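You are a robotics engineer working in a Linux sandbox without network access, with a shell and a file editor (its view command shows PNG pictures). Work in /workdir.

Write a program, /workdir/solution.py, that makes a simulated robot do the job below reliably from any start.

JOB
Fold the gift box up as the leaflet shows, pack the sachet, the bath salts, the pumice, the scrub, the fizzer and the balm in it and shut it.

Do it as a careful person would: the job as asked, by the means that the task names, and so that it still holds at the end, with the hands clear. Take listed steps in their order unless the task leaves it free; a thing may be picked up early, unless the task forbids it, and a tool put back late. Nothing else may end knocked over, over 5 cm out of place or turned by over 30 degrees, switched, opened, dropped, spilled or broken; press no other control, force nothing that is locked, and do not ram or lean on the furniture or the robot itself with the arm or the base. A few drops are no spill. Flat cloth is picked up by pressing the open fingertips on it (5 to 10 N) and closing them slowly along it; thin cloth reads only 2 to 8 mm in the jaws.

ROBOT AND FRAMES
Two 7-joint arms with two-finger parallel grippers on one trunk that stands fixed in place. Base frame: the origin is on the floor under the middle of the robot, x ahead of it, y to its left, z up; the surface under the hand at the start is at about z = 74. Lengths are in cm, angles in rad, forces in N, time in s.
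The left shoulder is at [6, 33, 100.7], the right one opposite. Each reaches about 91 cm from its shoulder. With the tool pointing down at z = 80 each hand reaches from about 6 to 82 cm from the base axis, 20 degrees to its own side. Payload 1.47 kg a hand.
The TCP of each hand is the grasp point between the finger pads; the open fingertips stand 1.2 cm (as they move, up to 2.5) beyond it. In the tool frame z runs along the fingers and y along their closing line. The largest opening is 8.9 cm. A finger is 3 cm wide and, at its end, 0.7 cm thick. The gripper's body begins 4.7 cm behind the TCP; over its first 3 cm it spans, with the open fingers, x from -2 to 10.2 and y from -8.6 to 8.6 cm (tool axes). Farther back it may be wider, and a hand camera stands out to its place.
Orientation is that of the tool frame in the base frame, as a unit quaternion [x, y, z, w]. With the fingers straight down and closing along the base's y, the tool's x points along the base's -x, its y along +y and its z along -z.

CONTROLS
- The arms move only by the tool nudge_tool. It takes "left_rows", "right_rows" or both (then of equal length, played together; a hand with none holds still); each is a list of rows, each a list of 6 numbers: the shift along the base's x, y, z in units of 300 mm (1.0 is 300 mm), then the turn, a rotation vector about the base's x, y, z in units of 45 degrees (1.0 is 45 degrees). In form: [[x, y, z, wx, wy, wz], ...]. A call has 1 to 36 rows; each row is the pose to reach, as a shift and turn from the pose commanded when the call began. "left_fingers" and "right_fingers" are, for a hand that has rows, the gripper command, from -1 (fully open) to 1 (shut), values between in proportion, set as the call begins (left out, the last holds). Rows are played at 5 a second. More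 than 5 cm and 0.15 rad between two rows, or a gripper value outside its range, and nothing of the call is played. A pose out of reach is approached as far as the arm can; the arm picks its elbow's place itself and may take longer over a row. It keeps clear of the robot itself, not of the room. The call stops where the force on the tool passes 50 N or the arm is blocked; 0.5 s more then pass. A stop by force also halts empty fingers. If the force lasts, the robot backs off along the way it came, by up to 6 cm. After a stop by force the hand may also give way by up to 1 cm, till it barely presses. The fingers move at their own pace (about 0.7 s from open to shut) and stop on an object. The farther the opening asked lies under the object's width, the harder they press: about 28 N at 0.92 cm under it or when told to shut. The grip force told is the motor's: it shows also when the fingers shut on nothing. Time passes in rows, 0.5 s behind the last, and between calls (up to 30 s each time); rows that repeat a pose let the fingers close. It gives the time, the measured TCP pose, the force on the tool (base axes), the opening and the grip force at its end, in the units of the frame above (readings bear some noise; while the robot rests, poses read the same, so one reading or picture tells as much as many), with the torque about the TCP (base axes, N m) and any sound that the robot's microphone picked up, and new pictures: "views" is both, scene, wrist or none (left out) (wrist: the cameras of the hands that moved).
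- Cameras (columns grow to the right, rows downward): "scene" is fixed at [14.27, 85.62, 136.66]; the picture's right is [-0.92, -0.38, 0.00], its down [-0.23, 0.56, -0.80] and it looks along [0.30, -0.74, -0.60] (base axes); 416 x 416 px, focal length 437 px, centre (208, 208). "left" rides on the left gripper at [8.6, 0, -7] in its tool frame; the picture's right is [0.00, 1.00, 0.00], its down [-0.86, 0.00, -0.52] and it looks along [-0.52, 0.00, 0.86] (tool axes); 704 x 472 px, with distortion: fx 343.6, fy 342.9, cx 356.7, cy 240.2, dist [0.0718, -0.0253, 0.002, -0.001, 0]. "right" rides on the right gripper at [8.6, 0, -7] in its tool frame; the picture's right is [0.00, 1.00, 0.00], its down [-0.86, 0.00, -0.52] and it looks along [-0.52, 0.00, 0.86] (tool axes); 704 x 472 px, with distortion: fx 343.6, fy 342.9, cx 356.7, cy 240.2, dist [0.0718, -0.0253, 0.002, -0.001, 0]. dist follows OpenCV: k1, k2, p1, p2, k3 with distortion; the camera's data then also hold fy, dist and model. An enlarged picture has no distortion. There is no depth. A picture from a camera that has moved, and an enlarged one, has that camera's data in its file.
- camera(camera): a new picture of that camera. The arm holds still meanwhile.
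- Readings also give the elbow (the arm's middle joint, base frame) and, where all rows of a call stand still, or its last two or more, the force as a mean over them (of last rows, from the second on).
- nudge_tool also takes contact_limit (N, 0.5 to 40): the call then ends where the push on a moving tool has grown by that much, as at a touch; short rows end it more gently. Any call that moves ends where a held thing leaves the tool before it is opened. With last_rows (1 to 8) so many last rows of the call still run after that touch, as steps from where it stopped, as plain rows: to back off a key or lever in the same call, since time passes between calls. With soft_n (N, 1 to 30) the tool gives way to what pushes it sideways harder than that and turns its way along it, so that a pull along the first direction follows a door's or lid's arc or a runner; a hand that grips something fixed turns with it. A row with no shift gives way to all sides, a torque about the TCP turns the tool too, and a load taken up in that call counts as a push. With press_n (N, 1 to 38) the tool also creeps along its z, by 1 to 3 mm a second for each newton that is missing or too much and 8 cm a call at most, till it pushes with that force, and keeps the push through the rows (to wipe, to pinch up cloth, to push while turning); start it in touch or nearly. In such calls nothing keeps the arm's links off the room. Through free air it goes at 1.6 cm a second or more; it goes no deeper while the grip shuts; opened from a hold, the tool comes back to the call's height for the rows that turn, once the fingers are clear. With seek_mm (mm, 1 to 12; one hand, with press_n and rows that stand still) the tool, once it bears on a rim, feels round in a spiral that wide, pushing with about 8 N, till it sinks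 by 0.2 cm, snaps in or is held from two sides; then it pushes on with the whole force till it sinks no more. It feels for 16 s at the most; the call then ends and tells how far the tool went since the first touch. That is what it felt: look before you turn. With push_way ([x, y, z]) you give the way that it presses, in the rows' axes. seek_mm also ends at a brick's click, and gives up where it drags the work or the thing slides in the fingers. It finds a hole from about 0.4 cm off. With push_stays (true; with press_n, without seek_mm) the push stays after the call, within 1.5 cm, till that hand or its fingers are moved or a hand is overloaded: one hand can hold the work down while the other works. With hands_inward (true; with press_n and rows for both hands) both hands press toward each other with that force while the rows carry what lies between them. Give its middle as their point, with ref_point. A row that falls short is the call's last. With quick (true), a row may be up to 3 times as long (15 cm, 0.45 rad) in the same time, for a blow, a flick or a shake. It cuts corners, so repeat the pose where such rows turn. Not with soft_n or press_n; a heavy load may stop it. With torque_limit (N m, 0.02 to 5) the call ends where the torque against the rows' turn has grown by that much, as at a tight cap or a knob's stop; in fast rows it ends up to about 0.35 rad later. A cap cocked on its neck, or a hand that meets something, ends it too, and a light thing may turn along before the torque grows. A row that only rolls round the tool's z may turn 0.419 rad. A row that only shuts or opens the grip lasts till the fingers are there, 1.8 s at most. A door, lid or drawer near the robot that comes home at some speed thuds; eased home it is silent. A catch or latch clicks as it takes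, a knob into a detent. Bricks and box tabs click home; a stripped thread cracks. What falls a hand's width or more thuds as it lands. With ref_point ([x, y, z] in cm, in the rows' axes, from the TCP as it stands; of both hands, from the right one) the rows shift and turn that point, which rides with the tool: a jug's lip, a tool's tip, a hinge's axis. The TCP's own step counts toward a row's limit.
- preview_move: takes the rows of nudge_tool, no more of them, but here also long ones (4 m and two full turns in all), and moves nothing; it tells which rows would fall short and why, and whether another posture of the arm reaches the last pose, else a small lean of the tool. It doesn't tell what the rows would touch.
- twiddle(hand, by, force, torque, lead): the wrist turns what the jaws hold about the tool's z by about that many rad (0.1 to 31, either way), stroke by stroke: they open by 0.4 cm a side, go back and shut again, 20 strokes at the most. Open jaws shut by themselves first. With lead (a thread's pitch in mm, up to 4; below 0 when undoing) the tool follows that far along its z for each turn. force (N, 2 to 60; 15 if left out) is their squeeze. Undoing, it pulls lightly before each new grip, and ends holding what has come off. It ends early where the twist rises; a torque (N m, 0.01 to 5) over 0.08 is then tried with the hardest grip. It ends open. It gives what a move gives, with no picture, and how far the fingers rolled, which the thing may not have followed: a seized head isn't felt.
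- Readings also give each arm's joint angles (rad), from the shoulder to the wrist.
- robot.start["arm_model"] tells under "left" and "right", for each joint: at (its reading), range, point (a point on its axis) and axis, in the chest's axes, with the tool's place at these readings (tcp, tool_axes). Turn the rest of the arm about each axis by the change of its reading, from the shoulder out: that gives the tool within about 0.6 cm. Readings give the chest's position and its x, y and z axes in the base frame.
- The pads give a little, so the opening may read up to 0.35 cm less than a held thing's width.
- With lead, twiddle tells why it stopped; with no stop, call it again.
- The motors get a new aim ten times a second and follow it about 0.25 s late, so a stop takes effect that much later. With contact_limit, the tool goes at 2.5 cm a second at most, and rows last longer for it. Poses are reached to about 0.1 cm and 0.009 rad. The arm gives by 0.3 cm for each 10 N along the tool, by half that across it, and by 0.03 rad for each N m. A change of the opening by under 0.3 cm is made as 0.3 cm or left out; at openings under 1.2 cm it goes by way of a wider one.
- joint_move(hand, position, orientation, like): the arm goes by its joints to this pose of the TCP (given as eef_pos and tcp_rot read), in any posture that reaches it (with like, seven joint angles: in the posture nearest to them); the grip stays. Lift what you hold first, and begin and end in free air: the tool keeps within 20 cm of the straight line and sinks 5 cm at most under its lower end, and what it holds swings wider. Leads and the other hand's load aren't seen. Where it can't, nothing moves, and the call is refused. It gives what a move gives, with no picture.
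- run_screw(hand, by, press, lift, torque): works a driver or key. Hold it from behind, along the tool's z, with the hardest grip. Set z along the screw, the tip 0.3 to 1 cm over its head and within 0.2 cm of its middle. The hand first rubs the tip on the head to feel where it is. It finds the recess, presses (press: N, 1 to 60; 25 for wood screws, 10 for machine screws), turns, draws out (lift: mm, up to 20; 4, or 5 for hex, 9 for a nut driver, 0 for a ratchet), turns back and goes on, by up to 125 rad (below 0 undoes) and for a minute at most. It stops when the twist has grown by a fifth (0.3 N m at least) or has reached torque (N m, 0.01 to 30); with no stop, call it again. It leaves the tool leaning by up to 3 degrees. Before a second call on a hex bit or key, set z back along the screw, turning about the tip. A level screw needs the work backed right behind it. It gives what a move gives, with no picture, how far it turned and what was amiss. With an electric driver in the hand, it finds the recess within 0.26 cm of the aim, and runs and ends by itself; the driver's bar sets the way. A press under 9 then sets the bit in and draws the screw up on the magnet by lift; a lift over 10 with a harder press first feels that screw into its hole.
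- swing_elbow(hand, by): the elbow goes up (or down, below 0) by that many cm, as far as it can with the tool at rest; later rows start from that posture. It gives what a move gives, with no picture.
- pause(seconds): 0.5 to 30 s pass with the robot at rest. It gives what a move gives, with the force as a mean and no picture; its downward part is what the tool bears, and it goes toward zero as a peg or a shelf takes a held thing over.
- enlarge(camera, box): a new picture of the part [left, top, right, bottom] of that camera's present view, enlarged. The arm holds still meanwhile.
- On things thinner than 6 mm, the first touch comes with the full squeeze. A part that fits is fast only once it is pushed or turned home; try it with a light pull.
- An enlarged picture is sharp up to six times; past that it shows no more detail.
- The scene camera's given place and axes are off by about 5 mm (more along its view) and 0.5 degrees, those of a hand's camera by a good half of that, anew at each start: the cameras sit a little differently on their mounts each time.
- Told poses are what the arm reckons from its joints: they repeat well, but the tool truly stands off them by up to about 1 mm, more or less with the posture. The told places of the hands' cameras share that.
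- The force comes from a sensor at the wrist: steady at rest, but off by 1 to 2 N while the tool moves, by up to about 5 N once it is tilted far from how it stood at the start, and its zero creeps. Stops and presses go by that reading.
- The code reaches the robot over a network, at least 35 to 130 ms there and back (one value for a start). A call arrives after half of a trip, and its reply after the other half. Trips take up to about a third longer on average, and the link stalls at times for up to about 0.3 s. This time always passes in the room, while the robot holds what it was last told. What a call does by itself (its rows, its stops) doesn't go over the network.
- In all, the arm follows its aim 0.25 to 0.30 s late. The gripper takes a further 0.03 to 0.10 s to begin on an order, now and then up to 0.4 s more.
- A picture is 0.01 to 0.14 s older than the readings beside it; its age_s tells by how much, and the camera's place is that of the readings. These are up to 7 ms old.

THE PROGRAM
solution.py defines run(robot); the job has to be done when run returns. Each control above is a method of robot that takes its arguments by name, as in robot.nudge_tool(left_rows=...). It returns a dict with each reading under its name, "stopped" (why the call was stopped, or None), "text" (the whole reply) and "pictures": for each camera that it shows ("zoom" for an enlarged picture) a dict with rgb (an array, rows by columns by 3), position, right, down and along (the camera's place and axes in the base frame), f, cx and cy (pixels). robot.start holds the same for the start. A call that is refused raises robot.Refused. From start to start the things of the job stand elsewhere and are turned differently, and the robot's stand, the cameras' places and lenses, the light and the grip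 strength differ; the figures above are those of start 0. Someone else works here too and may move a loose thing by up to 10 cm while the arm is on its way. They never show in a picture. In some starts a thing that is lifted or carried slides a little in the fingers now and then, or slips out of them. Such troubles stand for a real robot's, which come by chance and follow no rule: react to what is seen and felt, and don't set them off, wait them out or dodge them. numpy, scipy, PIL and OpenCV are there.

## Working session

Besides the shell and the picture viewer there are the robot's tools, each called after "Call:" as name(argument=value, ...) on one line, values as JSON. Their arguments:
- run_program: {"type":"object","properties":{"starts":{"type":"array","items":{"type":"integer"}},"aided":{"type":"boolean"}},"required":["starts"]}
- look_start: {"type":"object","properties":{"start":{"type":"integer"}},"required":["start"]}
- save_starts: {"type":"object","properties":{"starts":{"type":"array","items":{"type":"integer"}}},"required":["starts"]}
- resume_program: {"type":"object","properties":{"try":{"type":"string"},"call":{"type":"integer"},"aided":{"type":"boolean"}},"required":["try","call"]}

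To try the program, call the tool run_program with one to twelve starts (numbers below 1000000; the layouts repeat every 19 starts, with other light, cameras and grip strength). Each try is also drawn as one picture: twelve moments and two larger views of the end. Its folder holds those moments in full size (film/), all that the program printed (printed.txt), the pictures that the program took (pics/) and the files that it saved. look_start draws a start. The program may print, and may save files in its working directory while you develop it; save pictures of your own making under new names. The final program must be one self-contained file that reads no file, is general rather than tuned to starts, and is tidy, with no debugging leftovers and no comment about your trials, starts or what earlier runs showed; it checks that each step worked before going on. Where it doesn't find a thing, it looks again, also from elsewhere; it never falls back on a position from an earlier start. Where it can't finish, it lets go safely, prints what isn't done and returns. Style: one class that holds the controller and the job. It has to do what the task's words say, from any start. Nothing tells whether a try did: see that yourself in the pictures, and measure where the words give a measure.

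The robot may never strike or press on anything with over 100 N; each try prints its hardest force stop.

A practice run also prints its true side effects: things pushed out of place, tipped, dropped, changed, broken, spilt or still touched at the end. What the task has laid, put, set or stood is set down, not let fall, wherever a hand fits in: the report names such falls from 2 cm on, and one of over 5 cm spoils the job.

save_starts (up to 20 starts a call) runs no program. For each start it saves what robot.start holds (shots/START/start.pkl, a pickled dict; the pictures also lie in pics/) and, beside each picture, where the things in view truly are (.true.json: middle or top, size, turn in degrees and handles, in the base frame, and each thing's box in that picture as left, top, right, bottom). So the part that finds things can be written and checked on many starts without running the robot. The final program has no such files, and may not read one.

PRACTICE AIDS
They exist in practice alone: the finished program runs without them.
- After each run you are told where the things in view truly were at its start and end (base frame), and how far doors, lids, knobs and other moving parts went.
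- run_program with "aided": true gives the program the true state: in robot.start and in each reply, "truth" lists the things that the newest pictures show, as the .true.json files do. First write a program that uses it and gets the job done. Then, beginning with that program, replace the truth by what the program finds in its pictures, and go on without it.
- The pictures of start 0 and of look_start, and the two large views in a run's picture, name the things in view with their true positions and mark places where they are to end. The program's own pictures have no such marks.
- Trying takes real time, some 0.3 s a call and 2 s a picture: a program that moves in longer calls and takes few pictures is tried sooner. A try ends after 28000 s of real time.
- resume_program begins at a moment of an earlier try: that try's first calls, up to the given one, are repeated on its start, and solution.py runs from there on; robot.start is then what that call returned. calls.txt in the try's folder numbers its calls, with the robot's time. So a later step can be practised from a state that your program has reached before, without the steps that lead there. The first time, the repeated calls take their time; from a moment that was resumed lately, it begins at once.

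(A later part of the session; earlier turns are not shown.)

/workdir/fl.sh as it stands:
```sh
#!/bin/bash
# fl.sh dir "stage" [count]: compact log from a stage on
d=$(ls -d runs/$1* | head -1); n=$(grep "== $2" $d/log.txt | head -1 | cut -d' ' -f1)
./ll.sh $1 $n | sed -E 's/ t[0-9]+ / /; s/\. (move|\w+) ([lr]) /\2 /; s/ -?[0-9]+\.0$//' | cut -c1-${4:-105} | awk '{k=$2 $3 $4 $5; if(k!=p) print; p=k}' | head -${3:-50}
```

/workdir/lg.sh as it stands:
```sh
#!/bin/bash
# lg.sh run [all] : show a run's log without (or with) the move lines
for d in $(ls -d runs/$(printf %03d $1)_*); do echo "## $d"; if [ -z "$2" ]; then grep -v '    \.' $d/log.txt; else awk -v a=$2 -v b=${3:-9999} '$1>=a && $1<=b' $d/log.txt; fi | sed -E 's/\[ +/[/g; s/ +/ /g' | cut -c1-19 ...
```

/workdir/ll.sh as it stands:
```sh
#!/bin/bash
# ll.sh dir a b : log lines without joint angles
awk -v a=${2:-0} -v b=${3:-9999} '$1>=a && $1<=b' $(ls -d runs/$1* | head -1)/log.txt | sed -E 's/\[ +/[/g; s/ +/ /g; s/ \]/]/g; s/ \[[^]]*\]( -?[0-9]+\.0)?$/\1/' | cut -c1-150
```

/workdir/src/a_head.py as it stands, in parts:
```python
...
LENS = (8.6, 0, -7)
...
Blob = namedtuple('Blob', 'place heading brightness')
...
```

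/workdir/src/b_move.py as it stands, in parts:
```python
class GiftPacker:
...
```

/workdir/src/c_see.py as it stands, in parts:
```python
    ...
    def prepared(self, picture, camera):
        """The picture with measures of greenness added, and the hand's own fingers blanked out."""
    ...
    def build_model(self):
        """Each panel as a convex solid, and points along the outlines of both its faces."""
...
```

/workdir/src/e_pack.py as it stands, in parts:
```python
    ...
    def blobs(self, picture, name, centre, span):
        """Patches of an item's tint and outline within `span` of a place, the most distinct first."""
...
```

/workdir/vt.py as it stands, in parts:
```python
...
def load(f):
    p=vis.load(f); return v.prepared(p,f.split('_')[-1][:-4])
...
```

View /workdir/runs/080_start209/film.png

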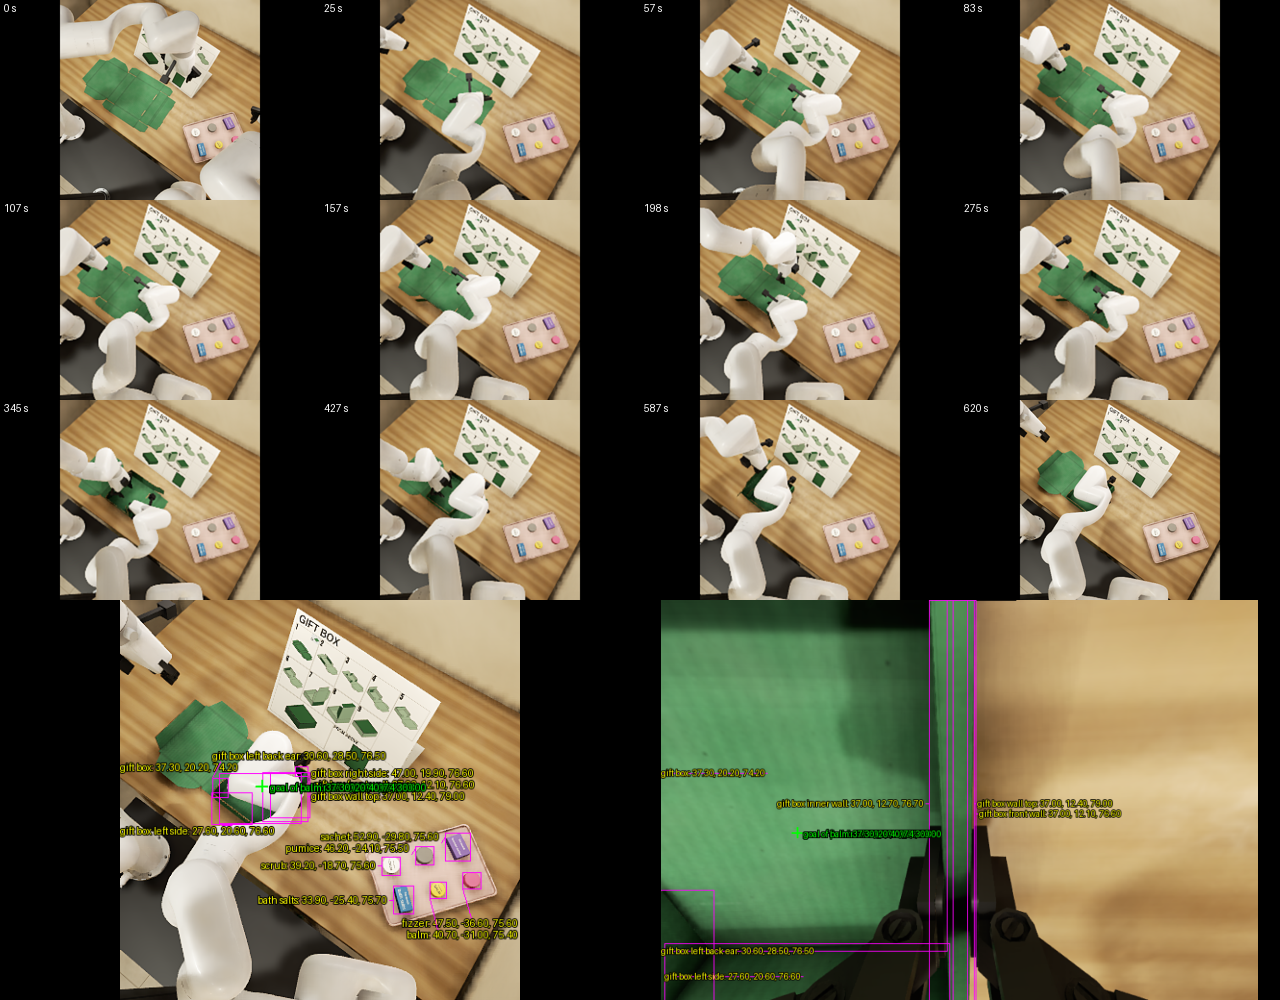

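```bash
cd /workdir && for s in 209 212 214 223; do echo "## $s"; ./ll.sh 080_start$s | awk '/== the back wall/{f=1} /== the far wing|== moving/{f=0} f' | grep -E "look|STOP" | sed -E 's/.*e\([^)]*\)//' | head -4; done; grep -h "back wall turns" runs/080_start223/*.txt | head -1 | cut -c1-100; ./fl.sh 080_start223 "the back wall" 24 140 | tail -16; ls runs/080_start209 runs/080_start209/pics | tr '\n' ' ' | cut -c1-1500 | sed 's/look[0-9]*.pkl//g'
```

```text
## 209
 fwr89 wt85/80 iw95/98 fl27/24 nw90 nfe85/90 nbe86 fw88 ffe82/90 fbe86
 fwr89 wt85/81 iw95/100 fl27/24 nw90 nfe85/90 nbe86 fw88 ffe82/90 fbe86
 fwr90 wt85/81 iw95/100 bw-4/0 l23/47 fl30/47 nw91 nfe85/90 nbe86 fw89 ffe82/90 fbe86
 fwr90 wt85/81 iw95/100 bw-4/0 l23/17 fl30/36 nw91 nfe85/90 nbe86 fw89 ffe82/90 fbe86
## 212
 fwr89 wt85/80 iw95/100 fl24/21 nw90 nfe86/90 nbe87 fw88 ffe82/90 fbe85
 fwr89 wt85/80 iw95/100 fl24/21 nw90 nfe86/90 nbe87 fw88 ffe82/90 fbe85
 fwr90 wt85/81 iw95/100 bw35/0 l23 fl2 nw91 nfe86/90 nbe87 fw89 ffe82/90 fbe85
## 214
 fwr89 wt85/80 iw95/100 fl20/23 nw92 nfe87/90 nbe86 fw88 ffe83/90 fbe85
 fwr89 wt85/80 iw95/100 fl20/23 nw92 nfe87/90 nbe86 fw88 ffe83/90 fbe85
 fwr90 wt85/80 iw95/100 bw31/0 l26 fl2 nw93 nfe87/90 nbe86 fw89 ffe83/90 fbe85
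## 223
 fwr89 wt85/79 iw95/100 fl27/24 nw90 nfe85/90 nbe87 fw88 ffe83/90 fbe86
 fwr89 wt85/80 iw95/100 fl27/24 nw90 nfe85/90 nbe87 fw88 ffe83/90 fbe86
 fwr89 wt85/80 iw95/101 bw37/0 l23 fl3 nw91 nfe85/90 nbe87 fw89 ffe83/90 fbe86
332 r [0.07 -7.84 2.37] [-1. 0.3 0.4] 3.19 g0
333 r [0.06 -7.83 2.37] [-1. 0.2 0.5] 0.96 g28
334 l [-0.07 29.02 4.72] [-0.1 -0. -0.8] 8.88 g0
335 look33 l 47/47 40.46 22.80 -1.6 e(0.2 -0.1 0.4) fwr89 wt85/80 iw95/100 fl27/24 nw90 nfe85/90 nbe87 fw88 ffe83/90 fbe86
336 l [-0.03 16.91 14.75] [-0.3 1.5 0.] 8.88 g1
337 l [-0.04 19.83 16.35] [-0.1 -0.8 -2.7] 0.29 g25
338 l [-0.01 4.06 20.91] [0.3 2. -4.6] 0.29 g25
339 l [-0.03 4.08 20.92] [0.3 1.9 -4.4] 0.29 g24
339 r [-0.08 -7.8 2.48] [-1.3 -2. 3.2] 1.0 g28
340 l [-0.09 17.54 18.92] [-0.2 -1.5 -2.6] 0.29 g25
341 l [-0.1 17.54 18.93] [-0.3 -0.2 -0.8] 4.0 g0
342 l [-0.08 17.48 23.52] [-0.2 -0.2 -1.] 4.0 g0
343 l [0.42 21.97 30.62] [-0.4 0.2 -0.9] 4.0 g0
344 l [0.43 22. 30.64] [-0.2 0.1 -0.7] 4.0 g0
345 look34 l 191/210 40.20 22.90 -1.7 e(-0.1 0.0 0.3) fwr89 wt85/80 iw95/101 bw37/0 l23 fl3 nw91 nfe85/90 nbe87 fw89 ffe83/90 fbe86
345 spot
runs/080_start209: calls.txt film film.png free.png log.txt                                         pics printed.txt solution.py state0009.pkl state0041.pkl state0073.pkl state0113.pkl state0153.pkl state0175.pkl state0188.pkl state0216.pkl state0253.pkl state0316.pkl state0340.pkl  runs/080_start209/pics: 000_left.json 000_left.png 000_right.json 000_right.png 000_scene.json 000_scene.png 004_right.json 004_right.png 006_left.json 006_left.png 009_left.json 009_left.png 011_left.json 011_left.png 021_right.json 021_right.png 028_right.json 028_right.png 035_right.json 035_right.png 039_left.json 039_left.png 044_left.json 044_left.png 049_left.json 049_left.png 057_right.json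 057_right.png 065_left.json 065_left.png 087_left.json 087_left.png 088_right.json 088_right.png 096_right.json 096_right.png 104_left.json 104_left.png 115_left.json 115_left.png 136_left.json 136_left.png 137_right.json 137_right.png 144_right.json 144_right.png 152_left.json 152_left.png 162_left.json 162_left.png 183_left.json 183_left.png 184_right.json 184_right.png
```

```bash
cd /workdir && ./fl.sh 080_start210 "lifting the flap" 200 120 | grep -E " l |look|SHORT" | sed -E 's/ fwr.*//' | head -42; grep spot runs/080_start210/log.txt;  echo; ./lg.sh 80 | awk '/start217/{f=1} /start223/{f=0} f' | head -30 | cut -c1-120
```

```text
369 look34 lr 341/351 64.46 21.12 -1.5 e(0.1 0.0 0.5)
375 look35 r 97/105 64.44 21.09 -1.4 e(0.0 -0.0 0.6)
379 l [-0.82 11. 20.67] [0.1 -0.1 0.9] 5.95 g0
380 l [-0.09 28.49 11.58] [0.3 -0.2 0.5] 8.84 g0
381 l [-0.08 28.49 4.04] [0. -0.2 0.8] 8.84 g0
382 look36 l 43/46 64.96 21.34 -1.2 e(-0.0 0.0 -0.2)
383 l [-0.04 28.43 -0.12] [0.4 -0.2 0.5] 8.84 g0
384 l [-0.07 28.45 -0.79] [0.1 0. 0.4] 8.84 g0
385 l [-0.01 28.48 -0.97] [-0.7 0. 3.6] 8.92 g2
386 l [0.01 27.68 -0.92] [1.4 6.2 4.] 8.92 g1
387 l [0.01 27.67 -0.94] [0.6 8.4 4.9] 8.92 g1
388 l [-0.23 27.49 0.1] [-0.6 9. 0.8] 8.92 g2
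389 l [-0.07 25.93 1.53] [-0.2 4.9 1.1] 8.88 g1
390 l [-0.05 29.66 4.92] [0.4 -0.1 0.7] 8.84 g0
391 look37 l 45/45 64.15 19.72 -2.9 e(0.3 0.0 0.1)
397 look38 r 112/113 63.82 19.74 -3.1 e(0.0 0.0 -0.1)
401 l [0.14 31.27 11.53] [0.4 -0.3 1.1] 8.84 g0
402 l [0.06 28.58 11.47] [-0.3 -0.6 0.6] 8.84 g0
403 l [0.02 28.54 3.94] [0.1 -0.4 0.7] 8.84 g0
404 look39 l 42/45 64.30 19.90 -3.0 e(-0.0 0.0 -0.0)
405 l [-0.03 28.45 -0.24] [0.2 -0.2 0.5] 8.84 g0
406 l [0.08 28.46 -0.88] [-0.1 -0. 3.1] 8.88 g1
407 l [0.08 28.48 -0.91] [0.4 0.1 4.] 8.92 g2
408 l [0.05 27.77 -0.94] [0.5 6.6 4.7] 8.92 g2
410 l [-0.02 27.7 0.29] [3.1 10.1 1.2] 8.92 g1
411 l [-0.21 27.03 1.77] [-0.3 14.1 2.2] 8.92 g1
412 l [0.07 29.7 5.07] [-0.1 -0. 0.7] 8.84 g0
413 look40 l 66/66 64.64 19.44 -2.1 e(0.1 0.0 -0.1)
417 look41 r 100/100 64.30 19.38 -2.2 e(0.1 -0.0 -0.2)
421 l [0.44 30.2 11.6] [0. -0.4 1.1] 8.84 g0
422 l [-0. 28.46 11.57] [0.3 -0.2 0.6] 8.84 g0
423 l [-0.03 28.46 3.99] [0.1 -0.1 0.4] 8.84 g0
424 look42 l 40/47 64.80 19.58 -2.1 e(-0.0 -0.0 -0.1)
425 l [-0.04 28.35 -0.16] [0.2 -0.2 0.8] 8.84 g0
426 l [-0.05 28.37 -0.83] [0.3 -0.1 0.8] 8.84 g0
427 l [-0.01 28.48 -0.94] [-1.1 -0.4 3.3] 8.92 g1
428 l [0.02 27.8 -0.94] [0.7 6.6 4.2] 8.88 g2
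429 l [0.03 27.79 -0.96] [1.1 9.5 4.6] 8.92 g1
430 l [-0.03 27.73 0.29] [1.8 9.3 1.] 8.92 g2
431 l [-0.17 27.04 1.69] [-1. 15.3 2.5] 8.92 g1
432 l [-0.06 29.75 4.94] [-0.3 -0.5 0.3] 8.84 g0
433 look43 l 64/64 65.16 19.11 -1.5 e(0.2 0.0 -0.5)
41 t54 spot [70. 21.]
142 t214 spot [64. 21.]

## runs/080_start217
0 t0 look0 srl 551/564 65.91 29.13 -4.1 e(-0.2 -0.1 -0.1)
0 t0 UNWIND left
1 t6 UNWIND right
9 t15 look1 rlll 596/601 66.00 29.30 -4.5 e(-0.1 0.1 -0.5)
9 t15 survey 66.00 29.30 -4.5 e(-0.1 0.1 -0.5)
9 t15 == calibrating the hand cameras
40 t53 cal 138 140
40 t53 cal 98 113
40 t53 cal 155 165
40 t53 cal 197 197
40 t53 cal 135 136
40 t53 cal 204 210
40 t53 calibrated 66.10 29.28 -4.3 e(-0.0 0.1 -0.3)
40 t53 [-0.02 -0.08 0.09 -0.03 0.01 -0.12 -0.15 0.01 0. -0. 0.17 0.31]
40 t53 spot [70. 22.]
40 t53 == laying the blank square
43 t57 SWING [21.6, -12.5, 115.59] [20.4, -9.89, 112.9]
46 t60 look2 r 112/136 66.12 29.29 -4.3 e(0.0 0.1 -0.3)
53 t68 look3 l 69/73 66.15 29.39 -4.5 e(-0.1 0.1 -0.5)
70 t98 look4 lr 317/322 70.29 22.14 -0.3 e(-0.0 0.0 -0.3)
70 t98 == the near wall
74 t105 SWING [30.71, -16.41, 101.89] [31.11, -17.09, 102.1]
76 t106 look5 r 110/113 70.27 22.17 -0.3 e(-0.0 0.1 -0.3)
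77 t108 SHORT right 2.47 [-2.443, -1.724, 1.047, 0.34, 2.621, 1.086, -0.852]
83 t116 look6 l 53/63 70.30 22.20 -0.2 e(0.0 0.1 -0.2)
93 t132 look7 l 8/55 69.69 22.17 -1.6 e(-3.1 -0.4 -3.6) nw30/-0
104 t148 SWING [25.91, -10.93, 99.59] [26.6, -12.6, 107.51]
109 t153 look8 lr 296/313 72.81 22.64 2.3 e(0.0 0.0 0.3)
115 t157 look9 lr 326/333 72.79 22.64 2.3 e(-0.0 0.0 0.3)
```

```bash
cd /workdir && python3 -c "
import cv2,numpy as np
a=[cv2.resize(cv2.imread(f'runs/080_start{s}/free.png'),None,fx=3,fy=3,interpolation=0) for s in (210,217)]
import glob
f=sorted(glob.glob('runs/080_start217/pics/*.png'))[3:8]; print(f)
b=[cv2.resize(cv2.imread(x),(450,302)) for x in f[:4]]
cv2.imwrite('v.png',np.vstack([np.hstack(a),np.hstack(b[:2]),np.hstack(b[2:])]))"
```

```text
['runs/080_start217/pics/004_right.png', 'runs/080_start217/pics/006_left.png', 'runs/080_start217/pics/009_left.png', 'runs/080_start217/pics/011_left.png', 'runs/080_start217/pics/021_right.png']
```

View /workdir/v.png

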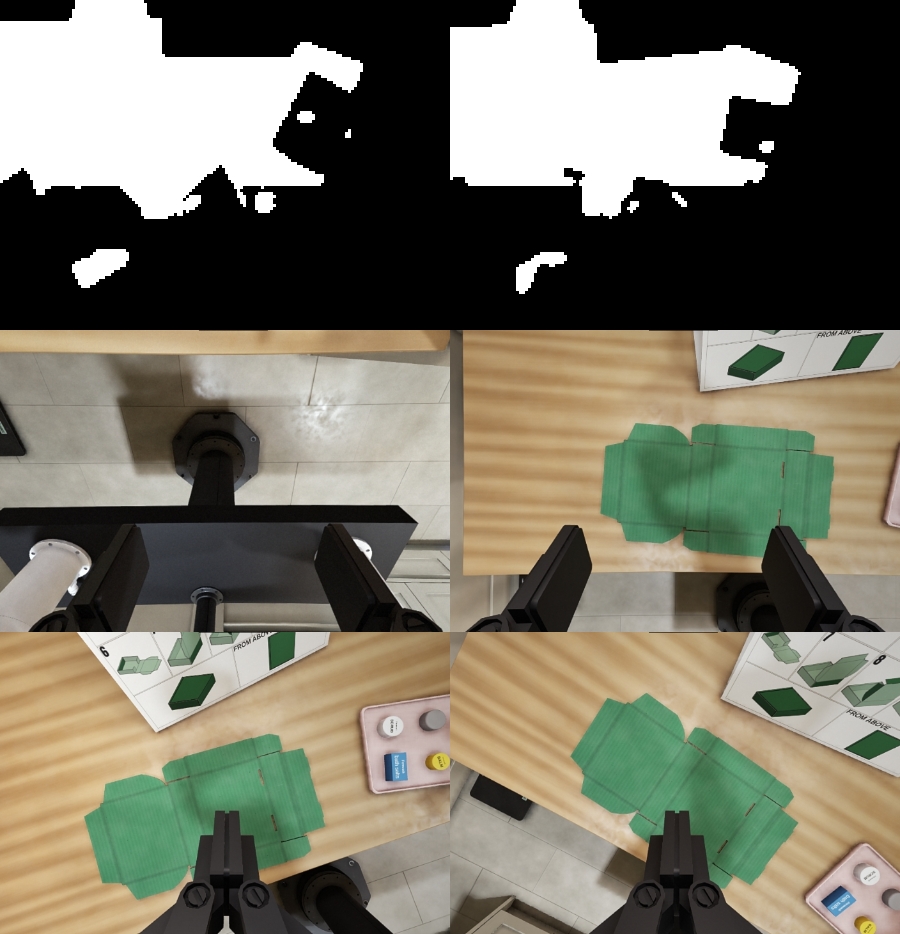

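```bash
cd /workdir && ./ll.sh 080_start210 370 400 | grep -v " l \[" | sed -E 's/ fwr.*//' | cut -c1-90; echo; ./ll.sh 080_start223 | awk '/== packing the pumice/{f=1} f' | head -30 | sed -E 's/ fwr.*//' | cut -c1-110; grep -A3 "== packing the pumice" runs/080_start223/log.txt | head -0; awk '/== packing the pumice/{f=1} f' runs/080_start223/log.txt | grep -E "SHORT|STOP" | head -5 | cut -c1-150
```

```text
370 t614 . move r [-0.63 -16.45 19.35] [-0.7 0.6 -1.4] 2.24 g0 -14.0
371 t616 . move r [-0.34 -11.15 16.88] [-0.8 0.7 -1.5] 6.04 g0 -12.0
372 t618 . move r [-0.09 -6.05 14.36] [-0.8 0.4 -1.4] 6.04 g0 -11.0
373 t619 . move r [0.12 -0.89 12.] [-1. 0.9 -1.7] 6.04 g0 -11.0
374 t620 . move r [-0.02 -0.83 9.75] [-1. 1. -1.8] 6.04 g0 -11.0
375 t620 look35 r 97/105 64.44 21.09 -1.4 e(0.0 -0.0 0.6)
376 t622 . move r [0. -0.82 1.47] [-0.9 1. -1.7] 6.04 g0 -10.0
377 t624 . move r [0.01 -0.75 0.96] [-2.6 -0.5 4.6] 6.16 g3 -10.0
378 t625 . move r [0.47 -0.19 0.3] [-6.7 -1.4 19.5] 6.28 g8 -10.0
382 t630 look36 l 43/46 64.96 21.34 -1.2 e(-0.0 0.0 -0.2)
391 t646 look37 l 45/45 64.15 19.72 -2.9 e(0.3 0.0 0.1)
392 t648 STOP stopped in row 5 (right hand): the held thing left the tool; the commanded p
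392 t648 . lift_flap r [0.38 0.53 0.44] [-0.9 0.8 -0.8] 5.88 g0 -10.0
393 t649 . move r [0.42 0.52 6.18] [-1.1 0.8 -1.8] 6.08 g0 -11.0
394 t650 . move r [0.35 0.53 12.01] [-1.1 0.7 -1.1] 6.08 g0 -11.0
395 t651 . move r [-0.09 -0.72 11.92] [-1.1 0.7 -1.7] 6.08 g0 -11.0
396 t652 . move r [0.01 -0.84 9.64] [-1.1 0.6 -1.8] 6.08 g0 -11.0
397 t652 look38 r 112/113 63.82 19.74 -3.1 e(0.0 0.0 -0.1)
398 t654 . move r [0.02 -0.8 1.24] [-1.1 0.8 -1.7] 6.08 g0 -10.0
399 t656 . move r [0.02 -0.75 0.79] [-2.5 -0.2 4.6] 6.2 g3 -10.0
400 t658 . move r [0.01 -0.39 0.53] [-9.6 -4.4 22.8] 6.4 g14 -10.0

501 t798 == packing the pumice
501 t798 grip
502 t800 . move r [-0.32 3.47 12.81] [-0.8 -0.2 0.3] 3.92 g0 -6.0
503 t802 . move r [-4.41 -14.33 12.39] [-0.5 0.1 0.6] 6.6 g0 -11.0
504 t803 . move r [-8.56 -32.04 12.06] [-0.5 0.1 0.5] 6.6 g0 -16.0
505 t805 . move r [-12.54 -49.89 11.64] [0. -0.2 0.7] 6.6 g0 -16.0
506 t806 . tuck_elbow r [-12.54 -49.83 11.65] [-0.3 -0.2 0.4] 6.6 g0 -9.0
506 t806 SWING [-3.99, -16.3, 123.22]
507 t808 . move r [-12.49 -49.92 11.54] [0. -0.1 0.5] 6.6 g0 -9.0
508 t809 . move r [-12.49 -49.92 11.54] [-0.2 -0.2 0.5] 6.6 g0 -9.0
509 t809 sight pumice [16.3 -36.5] e [-12. -6.8] 0
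509 t809 grip
510 t810 . move r [-12.48 -49.93 11.65] [-0.3 -0. 0.6] 6.6 g0 -9.0
511 t811 . move r [-18.27 -53.37 11.54] [-0.5 0.1 0.1] 6.6 g0 -12.0
512 t813 . tuck_elbow r [-18.26 -53.32 11.59] [-0.4 -0.1 0.3] 6.6 g0 -48.0
512 t813 SWING [-12.91, -11.71, 109.3]
513 t814 . move r [-20.61 -54.6 11.71] [-0.5 -0.2 0.7] 6.6 g0 -40.0
513 t814 SHORT right 6.31
514 t819 . move r [-0.39 -25.47 27.6] [-0.8 -0.5 0.5] 6.6 g0 -37.0
514 t819 UNWIND right
515 t821 . unwind r [-0.74 -26.11 27.54] [-0.5 -0.2 0.5] 6.6 g0 -18.0
515 t821 SWING [-22.08, -39.5, 93.51]
516 t826 . move r [-19.5 -50.59 14.87] [-1.2 -0.4 0.2] 6.6 g0 -40.0
516 t826 SHORT right 9.67
517 t827 . move l [0.09 21.9 34.59] [-0.1 0.5 -0.6] 3.0 g0
518 t828 . let_go l [0.1 21.89 38.61] [-0.1 0.6 -0.5] 3.0 g0
519 t829 . move l [0.09 21.87 39.59] [-0.3 0.3 -0.7] 3.0 g0
520 t830 . move r [-19.96 -51.27 16.71] [-0.8 -0.4 0.4] 6.6 g0 -40.0
520 t830 SHORT right 2.06
521 t832 . let_go r [-20.03 -51.3 20.71] [-0.7 0.1 0.5] 6.6 g0 -42.0
513 t814 SHORT right 6.31 [0.086, -1.932, -0.874, 3.15, -0.618, 1.742, -0.627]
516 t826 SHORT right 9.67 [0.136, -2.025, -0.733, 3.163, -0.417, 1.698, -0.606]
520 t830 SHORT right 2.06 [0.15, -1.95, -0.646, 3.1, -0.335, 1.686, -0.644]
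538 t854 SHORT right 13.72 [0.576, -2.025, -0.934, 3.161, -0.759, 1.625, -0.168]
539 t858 STOP stopped in row 12 (right hand): the arm was blocked (forearm on something outside); the commanded pose is now 
```

```bash
cd /workdir && ./ll.sh 080_start212 | awk '/== packing the sachet/{f=1} /== packing the scrub/{f=0} f' | sed -E 's/ t[0-9]+ / /; s/ fwr.*//; s/ -?[0-9]+\.0$//' | grep -vE " l \[|g0$" | cut -c1-100 | head -70; grep -h "grip" runs/080_start212/log.txt | tr '\n' ' '
```

```text
440 == packing the sachet
440 grip
446 sight sachet [55.5 -4.4] e [-0.1 -0.] -1
449 . move r [8.62 -20.33 1.02] [0.1 0.1 -0.] 3.55 g3
450 . move r [8.62 -20.33 1.04] [-0. 0.1 0.2] 3.31 g10
451 . move r [8.53 -20.37 4.31] [-0.2 0.2 -0.7] 3.31 g10
452 STOP stopped in row 6 (right hand): the held thing left the tool; the commanded pose is now the 
466 look42 lr 439/452 46.92 16.05 -0.1 e(-0.1 0.1 -0.1)
470 sight sachet [51.5 -1.1] e [-0. 0.2] 1
470 grip
476 sight sachet [51.1 -1.3] e [-0.4 -0.] 0
479 STOP stopped in row 4 (right hand): the held thing left the tool; the commanded pose is now the 
480 . move r [4.29 -17.33 1.32] [-0.6 -0.5 5.1] 3.41 g9
481 STOP stopped in row 3 (right hand): the held thing left the tool; the commanded pose is now the 
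481 . move r [4.2 -17.31 3.46] [0.1 0.1 -1.] 3.55 g3
485 STOP stopped in row 1 (right hand): the force on the tool changed by as much as was asked; the c
485 . move r [4.21 -17.34 1.66] [0. -0.1 -0.8] 3.55 g3
498 look43 lr 437/448 46.93 16.07 -0.1 e(-0.1 0.1 -0.1)
502 sight sachet [51.4 -1.2] e [0. 0.1] 1
502 grip
508 sight sachet [51. -1.3] e [-0.4 -0.] 1
512 . move r [4.17 -17.4 1.32] [-0.7 -0.7 5.9] 3.29 g7
513 . move r [4.17 -17.35 1.32] [-1.3 -0.5 6.2] 3.19 g16
514 . move r [4.12 -17.39 4.27] [-0. 0.3 -0.7] 3.19 g15
515 . move r [0.05 -13.93 4.35] [0.1 0.4 -0.5] 3.19 g15
516 . move r [0.04 -13.9 7.08] [0.1 0.2 -0.7] 3.19 g16
517 look44 r 27/30 46.93 16.08 -0.1 e(-0.1 0.1 -0.1)
517 slot
518 . move r [0.17 -2.47 3.31] [-0. 0.3 -0.5] 3.19 g15
519 . move r [0.22 -2.46 0.43] [0.1 0.3 -0.5] 3.19 g16
524 sight sachet [47.5 13.6] e [0. 0.] 0
524 == packing the bath salts
524 grip
528 SWING [17.01, -15.7, 122.33]
531 sight bath salts [57.4 -23.9] e [0. -0.] -1
534 . move r [10.52 -39.96 0.69] [-0. 0.2 -0.2] 5.81 g18
535 . move r [10.55 -39.91 4.01] [-0.1 0.2 -1.1] 5.81 g18
536 . move r [5.21 -26.86 3.96] [0.1 0.1 -0.9] 5.81 g19
537 . move r [-0.04 -13.91 4.] [-0.2 0.3 -1.] 5.81 g18
538 . move r [-0.01 -13.98 6.73] [-0. 0.1 -0.8] 5.81 g19
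539 look45 r 34/35 46.96 16.09 0.0 e(-0.0 0.1 0.0)
539 slot
540 . move r [-0.3 3.5 3.02] [-0.1 0.1 -0.7] 5.81 g18
541 STOP stopped in row 2 (right hand): the force on the tool changed by as much as was asked; the c
541 . move r [-0.3 3.49 0.63] [0.2 -0. 0.1] 5.81 g19
546 sight bath salts [46.7 19.3] e [-0. -0.3] 0
546 == packing the pumice
546 grip
552 sight pumice [52.1 -12.8] e [-0.2 -0.2] 0
571 look46 lr 439/450 46.96 16.09 -0.1 e(-0.0 0.1 -0.1)
571 grip
576 sight pumice [58.5 -9.5] e [0. -0.1] 0
576 grip
581 sight pumice [58.3 -9.6] e [-0.2 -0.2] 0
584 . move r [11.43 -25.71 1.07] [0.2 0.4 -0.2] 4.13 g18
585 . move r [11.44 -25.71 4.37] [0.1 0.6 -0.7] 4.13 g18
586 . move r [5.8 -19.95 4.39] [-0.1 0.4 -0.5] 4.13 g18
587 . move r [0.06 -14.01 4.35] [-0.2 0.1 -0.8] 4.13 g18
588 . move r [0.05 -14.02 7.01] [-0.1 0.3 -0.5] 4.13 g19
589 look47 r 23/26 46.94 16.08 -0.1 e(-0.1 0.1 -0.1)
589 slot
590 . move r [5.2 3.45 3.33] [-0. 0.5 -0.7] 4.13 g18
591 STOP stopped in row 2 (right hand): the force on the tool changed by as much as was asked; the c
591 . move r [5.21 3.47 0.74] [-0. 0.4 0.2] 4.13 g18
596 sight pumice [52.4 19.4] e [-0. -0.1] 0
440 t750 grip [-17.   0.   0.] 470 t787 grip [-8.  0.  0.] 502 t827 grip [-8.  0.  0.] 524 t859 grip [64.  1.  0.] 546 t893 grip [34.  0.  3.] 571 t923 grip [34.  0.  3.] 576 t929 grip [54.  0.  3.] 596 t958 grip [25.  0.  0.] 618 t991 grip [34.  0.  0.] 638 t1022 grip [28.  0.  0.] 
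```

```bash
cd /workdir && ./ll.sh 080_start214 | awk '/== packing the bath/{f=1} /== packing the pumice/{f=0} f' | sed -E 's/ t[0-9]+ / /; s/ fwr.*//; s/ -?[0-9]+\.0$//' | grep -vE " l \[" | cut -c1-100 | head -34; grep -h "grip" runs/080_start214/log.txt | tr '\n' ' '; grep -B1 -A1 "sight pumice \[16" runs/080_start223/log.txt | cut -c1-60; ls runs/080_start223/pics | tail -8; grep -E "^50[89] " runs/080_start223/calls.txt
```

```text
462 == packing the bath salts
462 grip
463 . move r [0.23 -2.49 12.7] [-0.1 -0.3 -0.1] 4.12 g0
464 . move r [1.81 -16.62 12.15] [0.1 -0.1 -0.5] 5.4 g0
465 . move r [3.62 -30.83 11.59] [-0.1 -0.5 0.4] 5.4 g0
466 . tuck_elbow r [3.6 -30.79 11.58] [-0.2 -0.2 -0.2] 5.4 g0
466 SWING [5.69, -14.1, 123.71]
467 . move r [3.59 -30.82 11.56] [-0.1 -0.1 -0.2] 5.4 g0
468 . move r [3.59 -30.82 11.56] [-0.1 -0.1 -0.2] 5.4 g0
469 sight bath salts [46.5 -11.8] e [-0.1 -0.1] 0
470 . move r [3.56 -30.89 4.03] [-0. -0.1 0.] 5.4 g0
471 STOP stopped in row 1 (right hand): the force on the tool changed by as much as was asked; the c
471 . move r [3.58 -30.86 2.61] [-0.1 -0.8 0.4] 5.43 g0
475 . move r [3.55 -30.84 6.6] [-0.1 -0.3 -0.4] 5.4 g0
476 . let_go r [3.57 -30.9 10.62] [-0.2 -0.1 -0.1] 5.4 g0
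477 . move r [3.59 -30.89 11.58] [0.1 -0.3 -0.4] 5.4 g0
481 . move r [3.57 -30.9 11.56] [-0.1 -0.3 -0.4] 5.4 g0
482 . move r [6.41 -18.71 18.71] [0.1 -0.5 -0.6] 5.4 g0
483 . move r [6.37 -18.68 18.67] [-0.1 -0.3 -0.1] 5.4 g0
485 look43 lr 402/420 42.96 19.06 0.0 e(-0.0 0.1 0.0)
485 grip
486 . move r [6.28 -18.62 18.68] [-0.1 -0.2 -0.] 5.4 g0
487 . move r [3.49 -30.8 11.53] [-0. -0.1 -0.1] 5.4 g0
488 . move r [3.49 -30.81 11.52] [-0. -0.2 -0.1] 5.4 g0
489 . move r [3.49 -30.81 11.52] [0. -0.2 -0.] 5.4 g0
490 sight bath salts [47.6 -15.9] e [-0.1 -0.1] 1
490 grip
491 . move r [3.49 -30.81 11.53] [0. -0.3 -0.] 5.4 g0
492 . move r [3.88 -32.16 11.55] [-0. -0.2 -0.3] 8.2 g0
493 . move r [4.21 -33.62 11.49] [-0. -0.3 -0.4] 8.2 g0
494 . move r [4.59 -34.95 11.49] [-0.1 -0.1 0.] 8.2 g0
495 . tuck_elbow r [4.64 -34.96 11.52] [-0.2 -0.1 -0.4] 8.2 g0
495 SWING [7.29, -16.59, 125.52]
496 . move r [4.64 -34.97 11.53] [-0.2 -0.3 -0.4] 8.2 g0
439 t763 grip [13.  0.  0.] 462 t798 grip [4. 0. 0.] 485 t825 grip [4. 0. 0.] 490 t830 grip [98.  1.  0.] 513 t864 grip [25.  0.  0.] 535 t897 grip [35.  0.  0.] 555 t928 grip [15.  0.  0.] 577 t962 grip [27.  0.  0.] 551_right.json
551_right.png
560_right.json
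560_right.png
583_left.json
583_left.png
584_right.json
584_right.png
508 808.9 s nudge_tool
509 808.9 s camera
```

```bash
cd /workdir && cat t7.py | head -40; ls runs/080_start223/pics | grep -E "^(49|50|51)" | tr '\n' ' '
```

```text
from t2 import *
def follow(q,p1,R1,n=25):
    p0,R0,_,_=a.fk(q); w=cv2.Rodrigues(R1@R0.T)[0].ravel(); q=q.copy(); out=[]
    for t in np.linspace(0,1,n+1)[1:]:
        p,R=p0+(p1-p0)*t,cv2.Rodrigues(w*t)[0]@R0
        for it in range(8):
            pp,RR,P,Z=a.fk(q); e=np.r_[(p-pp)/30,cv2.Rodrigues(R@RR.T)[0].ravel()]
            J=np.r_[np.cross(Z,pp-P).T/30,Z.T]; q=q+J.T@np.linalg.solve(J@J.T+1e-4*np.eye(6),e)
        out.append(q.copy())
    return out
if __name__=='__main__':
  q=vec(-0.9,-0.7,1.2,2.,0.6,1.5,0.2)
  for bx,by in ((41.7,21.7),(53.7,26),(67.6,23.2)):
    R=downward(10); p=vec(bx-2,by-7,104)-R@LENS
    Q=follow(q,p,R)
    for x in Q[4::5]: print(x.round(1),a.fk(x)[2][3].round(),a.fk(x)[2][5].round())
    print()
  print(a.lim, a.fk(q)[2].round(1))
494_right.json 494_right.png 501_right.json 501_right.png 506_right.json 506_right.png 511_right.json 511_right.png 
```

```bash
cd /workdir && grep -E "camera" runs/080_start223/calls.txt | tail -9 | tr '\n' ';'; echo; ls runs/080_start223/pics | grep png | tail -9 | tr '\n' ' '; cat runs/080_start223/pics/511_right.json | head -c 500
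```

```text
462 738.8 s camera;471 753.1 s camera;478 764.2 s camera;485 771.9 s camera;494 786.6 s camera;501 798.5 s camera;509 808.9 s camera;532 846.3 s camera;533 846.3 s camera;
511_right.png 520_right.png 527_right.png 535_right.png 544_right.png 551_right.png 560_right.png 583_left.png 584_right.png {"position": [36.88, -18.11, 92.46], "right": [0.2813, -0.9596, 0.001], "down": [-0.6625, -0.1934, 0.7237], "along": [-0.6942, -0.2043, -0.6901], "f": 343.6, "cx": 356.7, "cy": 240.2, "fy": 342.9, "dist": [0.0718, -0.0253, 0.002, -0.001, 0], "model": "radial", "age_s": 0.036}
```

View /workdir/runs/080_start223/pics/551_right.png

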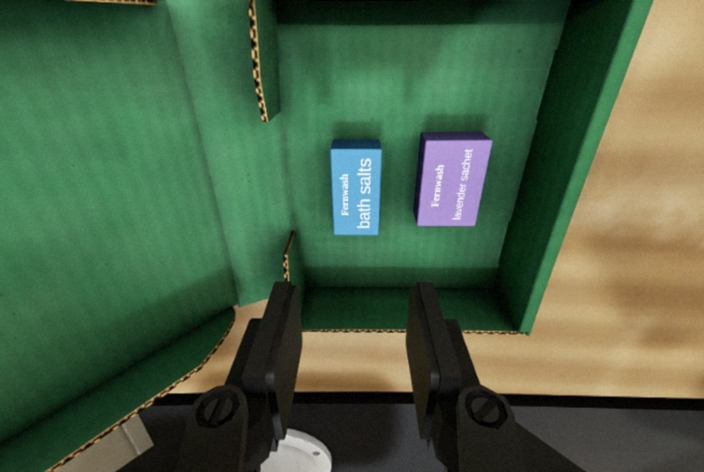

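View /workdir/runs/080_start223/pics/560_right.png

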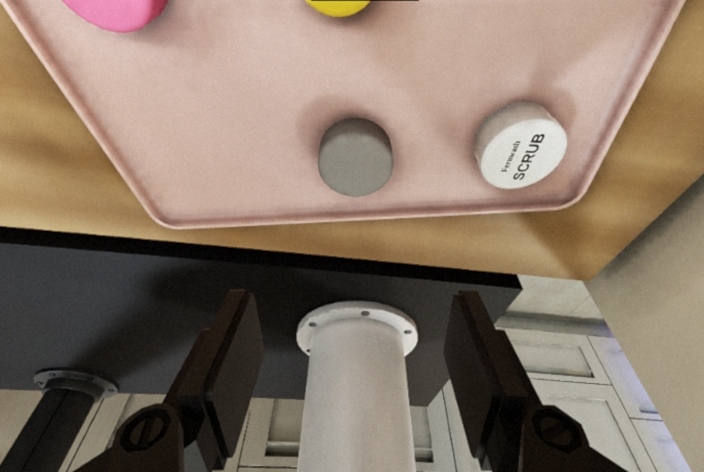

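```bash
cd /workdir && cat > off.py <<'EOF'
# offline helper: job object + picture loader
import glob,json,pickle,cv2,numpy as np
src=''.join(open(f).read() for f in sorted(glob.glob('src/[a-f]_*.py'))); exec(src)
def mk(run,n):
    j=GiftPacker.__new__(GiftPacker); j.build_model(); j.__dict__.update(pickle.load(open(f'runs/{run}/state{n:04d}.pkl','rb')))
    j.items={k:Blob(*b) for k,b in j.items.items()}; return j
def pic(j,path,opening=6.6):
    d=json.load(open(path+'.json')); d['rgb']=cv2.imread(path+'.png')[...,::-1].copy(); cam=path.split('_')[-1]
    if cam!='scene':
        ax=np.column_stack([d['right'],d['down'],d['along']]); T=np.array([[0,1,0],[-.857,0,-.515],[-.515,0,.857]]).T
        R=Rotation.from_matrix(ax@T.T); j.reading={cam+'_eef_pos':np.array(d['position'])-R.apply(LENS),cam+'_tcp_rot':R.as_quat(),cam+'_opening':opening}
    return j.prepared(d,cam)
EOF
python3 - <<'EOF'
exec(open('/workdir/off.py').read())
j=mk('080_start223',501); p=pic(j,'runs/080_start223/pics/560_right')
print(j.items['pumice'],j.items['scrub']); print(j.blobs(p,'pumice',j.items['pumice'].place,14))
EOF
```

```text
Blob(place=array([ 28.29084199, -29.77499771]), heading=45.0, brightness=np.float32(153.52843)) Blob(place=array([ 30.1658397, -38.55     ]), heading=90.0, brightness=np.float32(225.56038))
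[Blob(place=array([ 16.31584199, -36.57499771]), heading=90.0, brightness=np.float32(53.474144)), Blob(place=array([ 30.04084199, -38.67499771]), heading=90.0, brightness=np.float32(223.85144)), Blob(place=array([ 28.01584199, -29.67499771]), heading=180.0, brightness=np.float32(144.832))]
```

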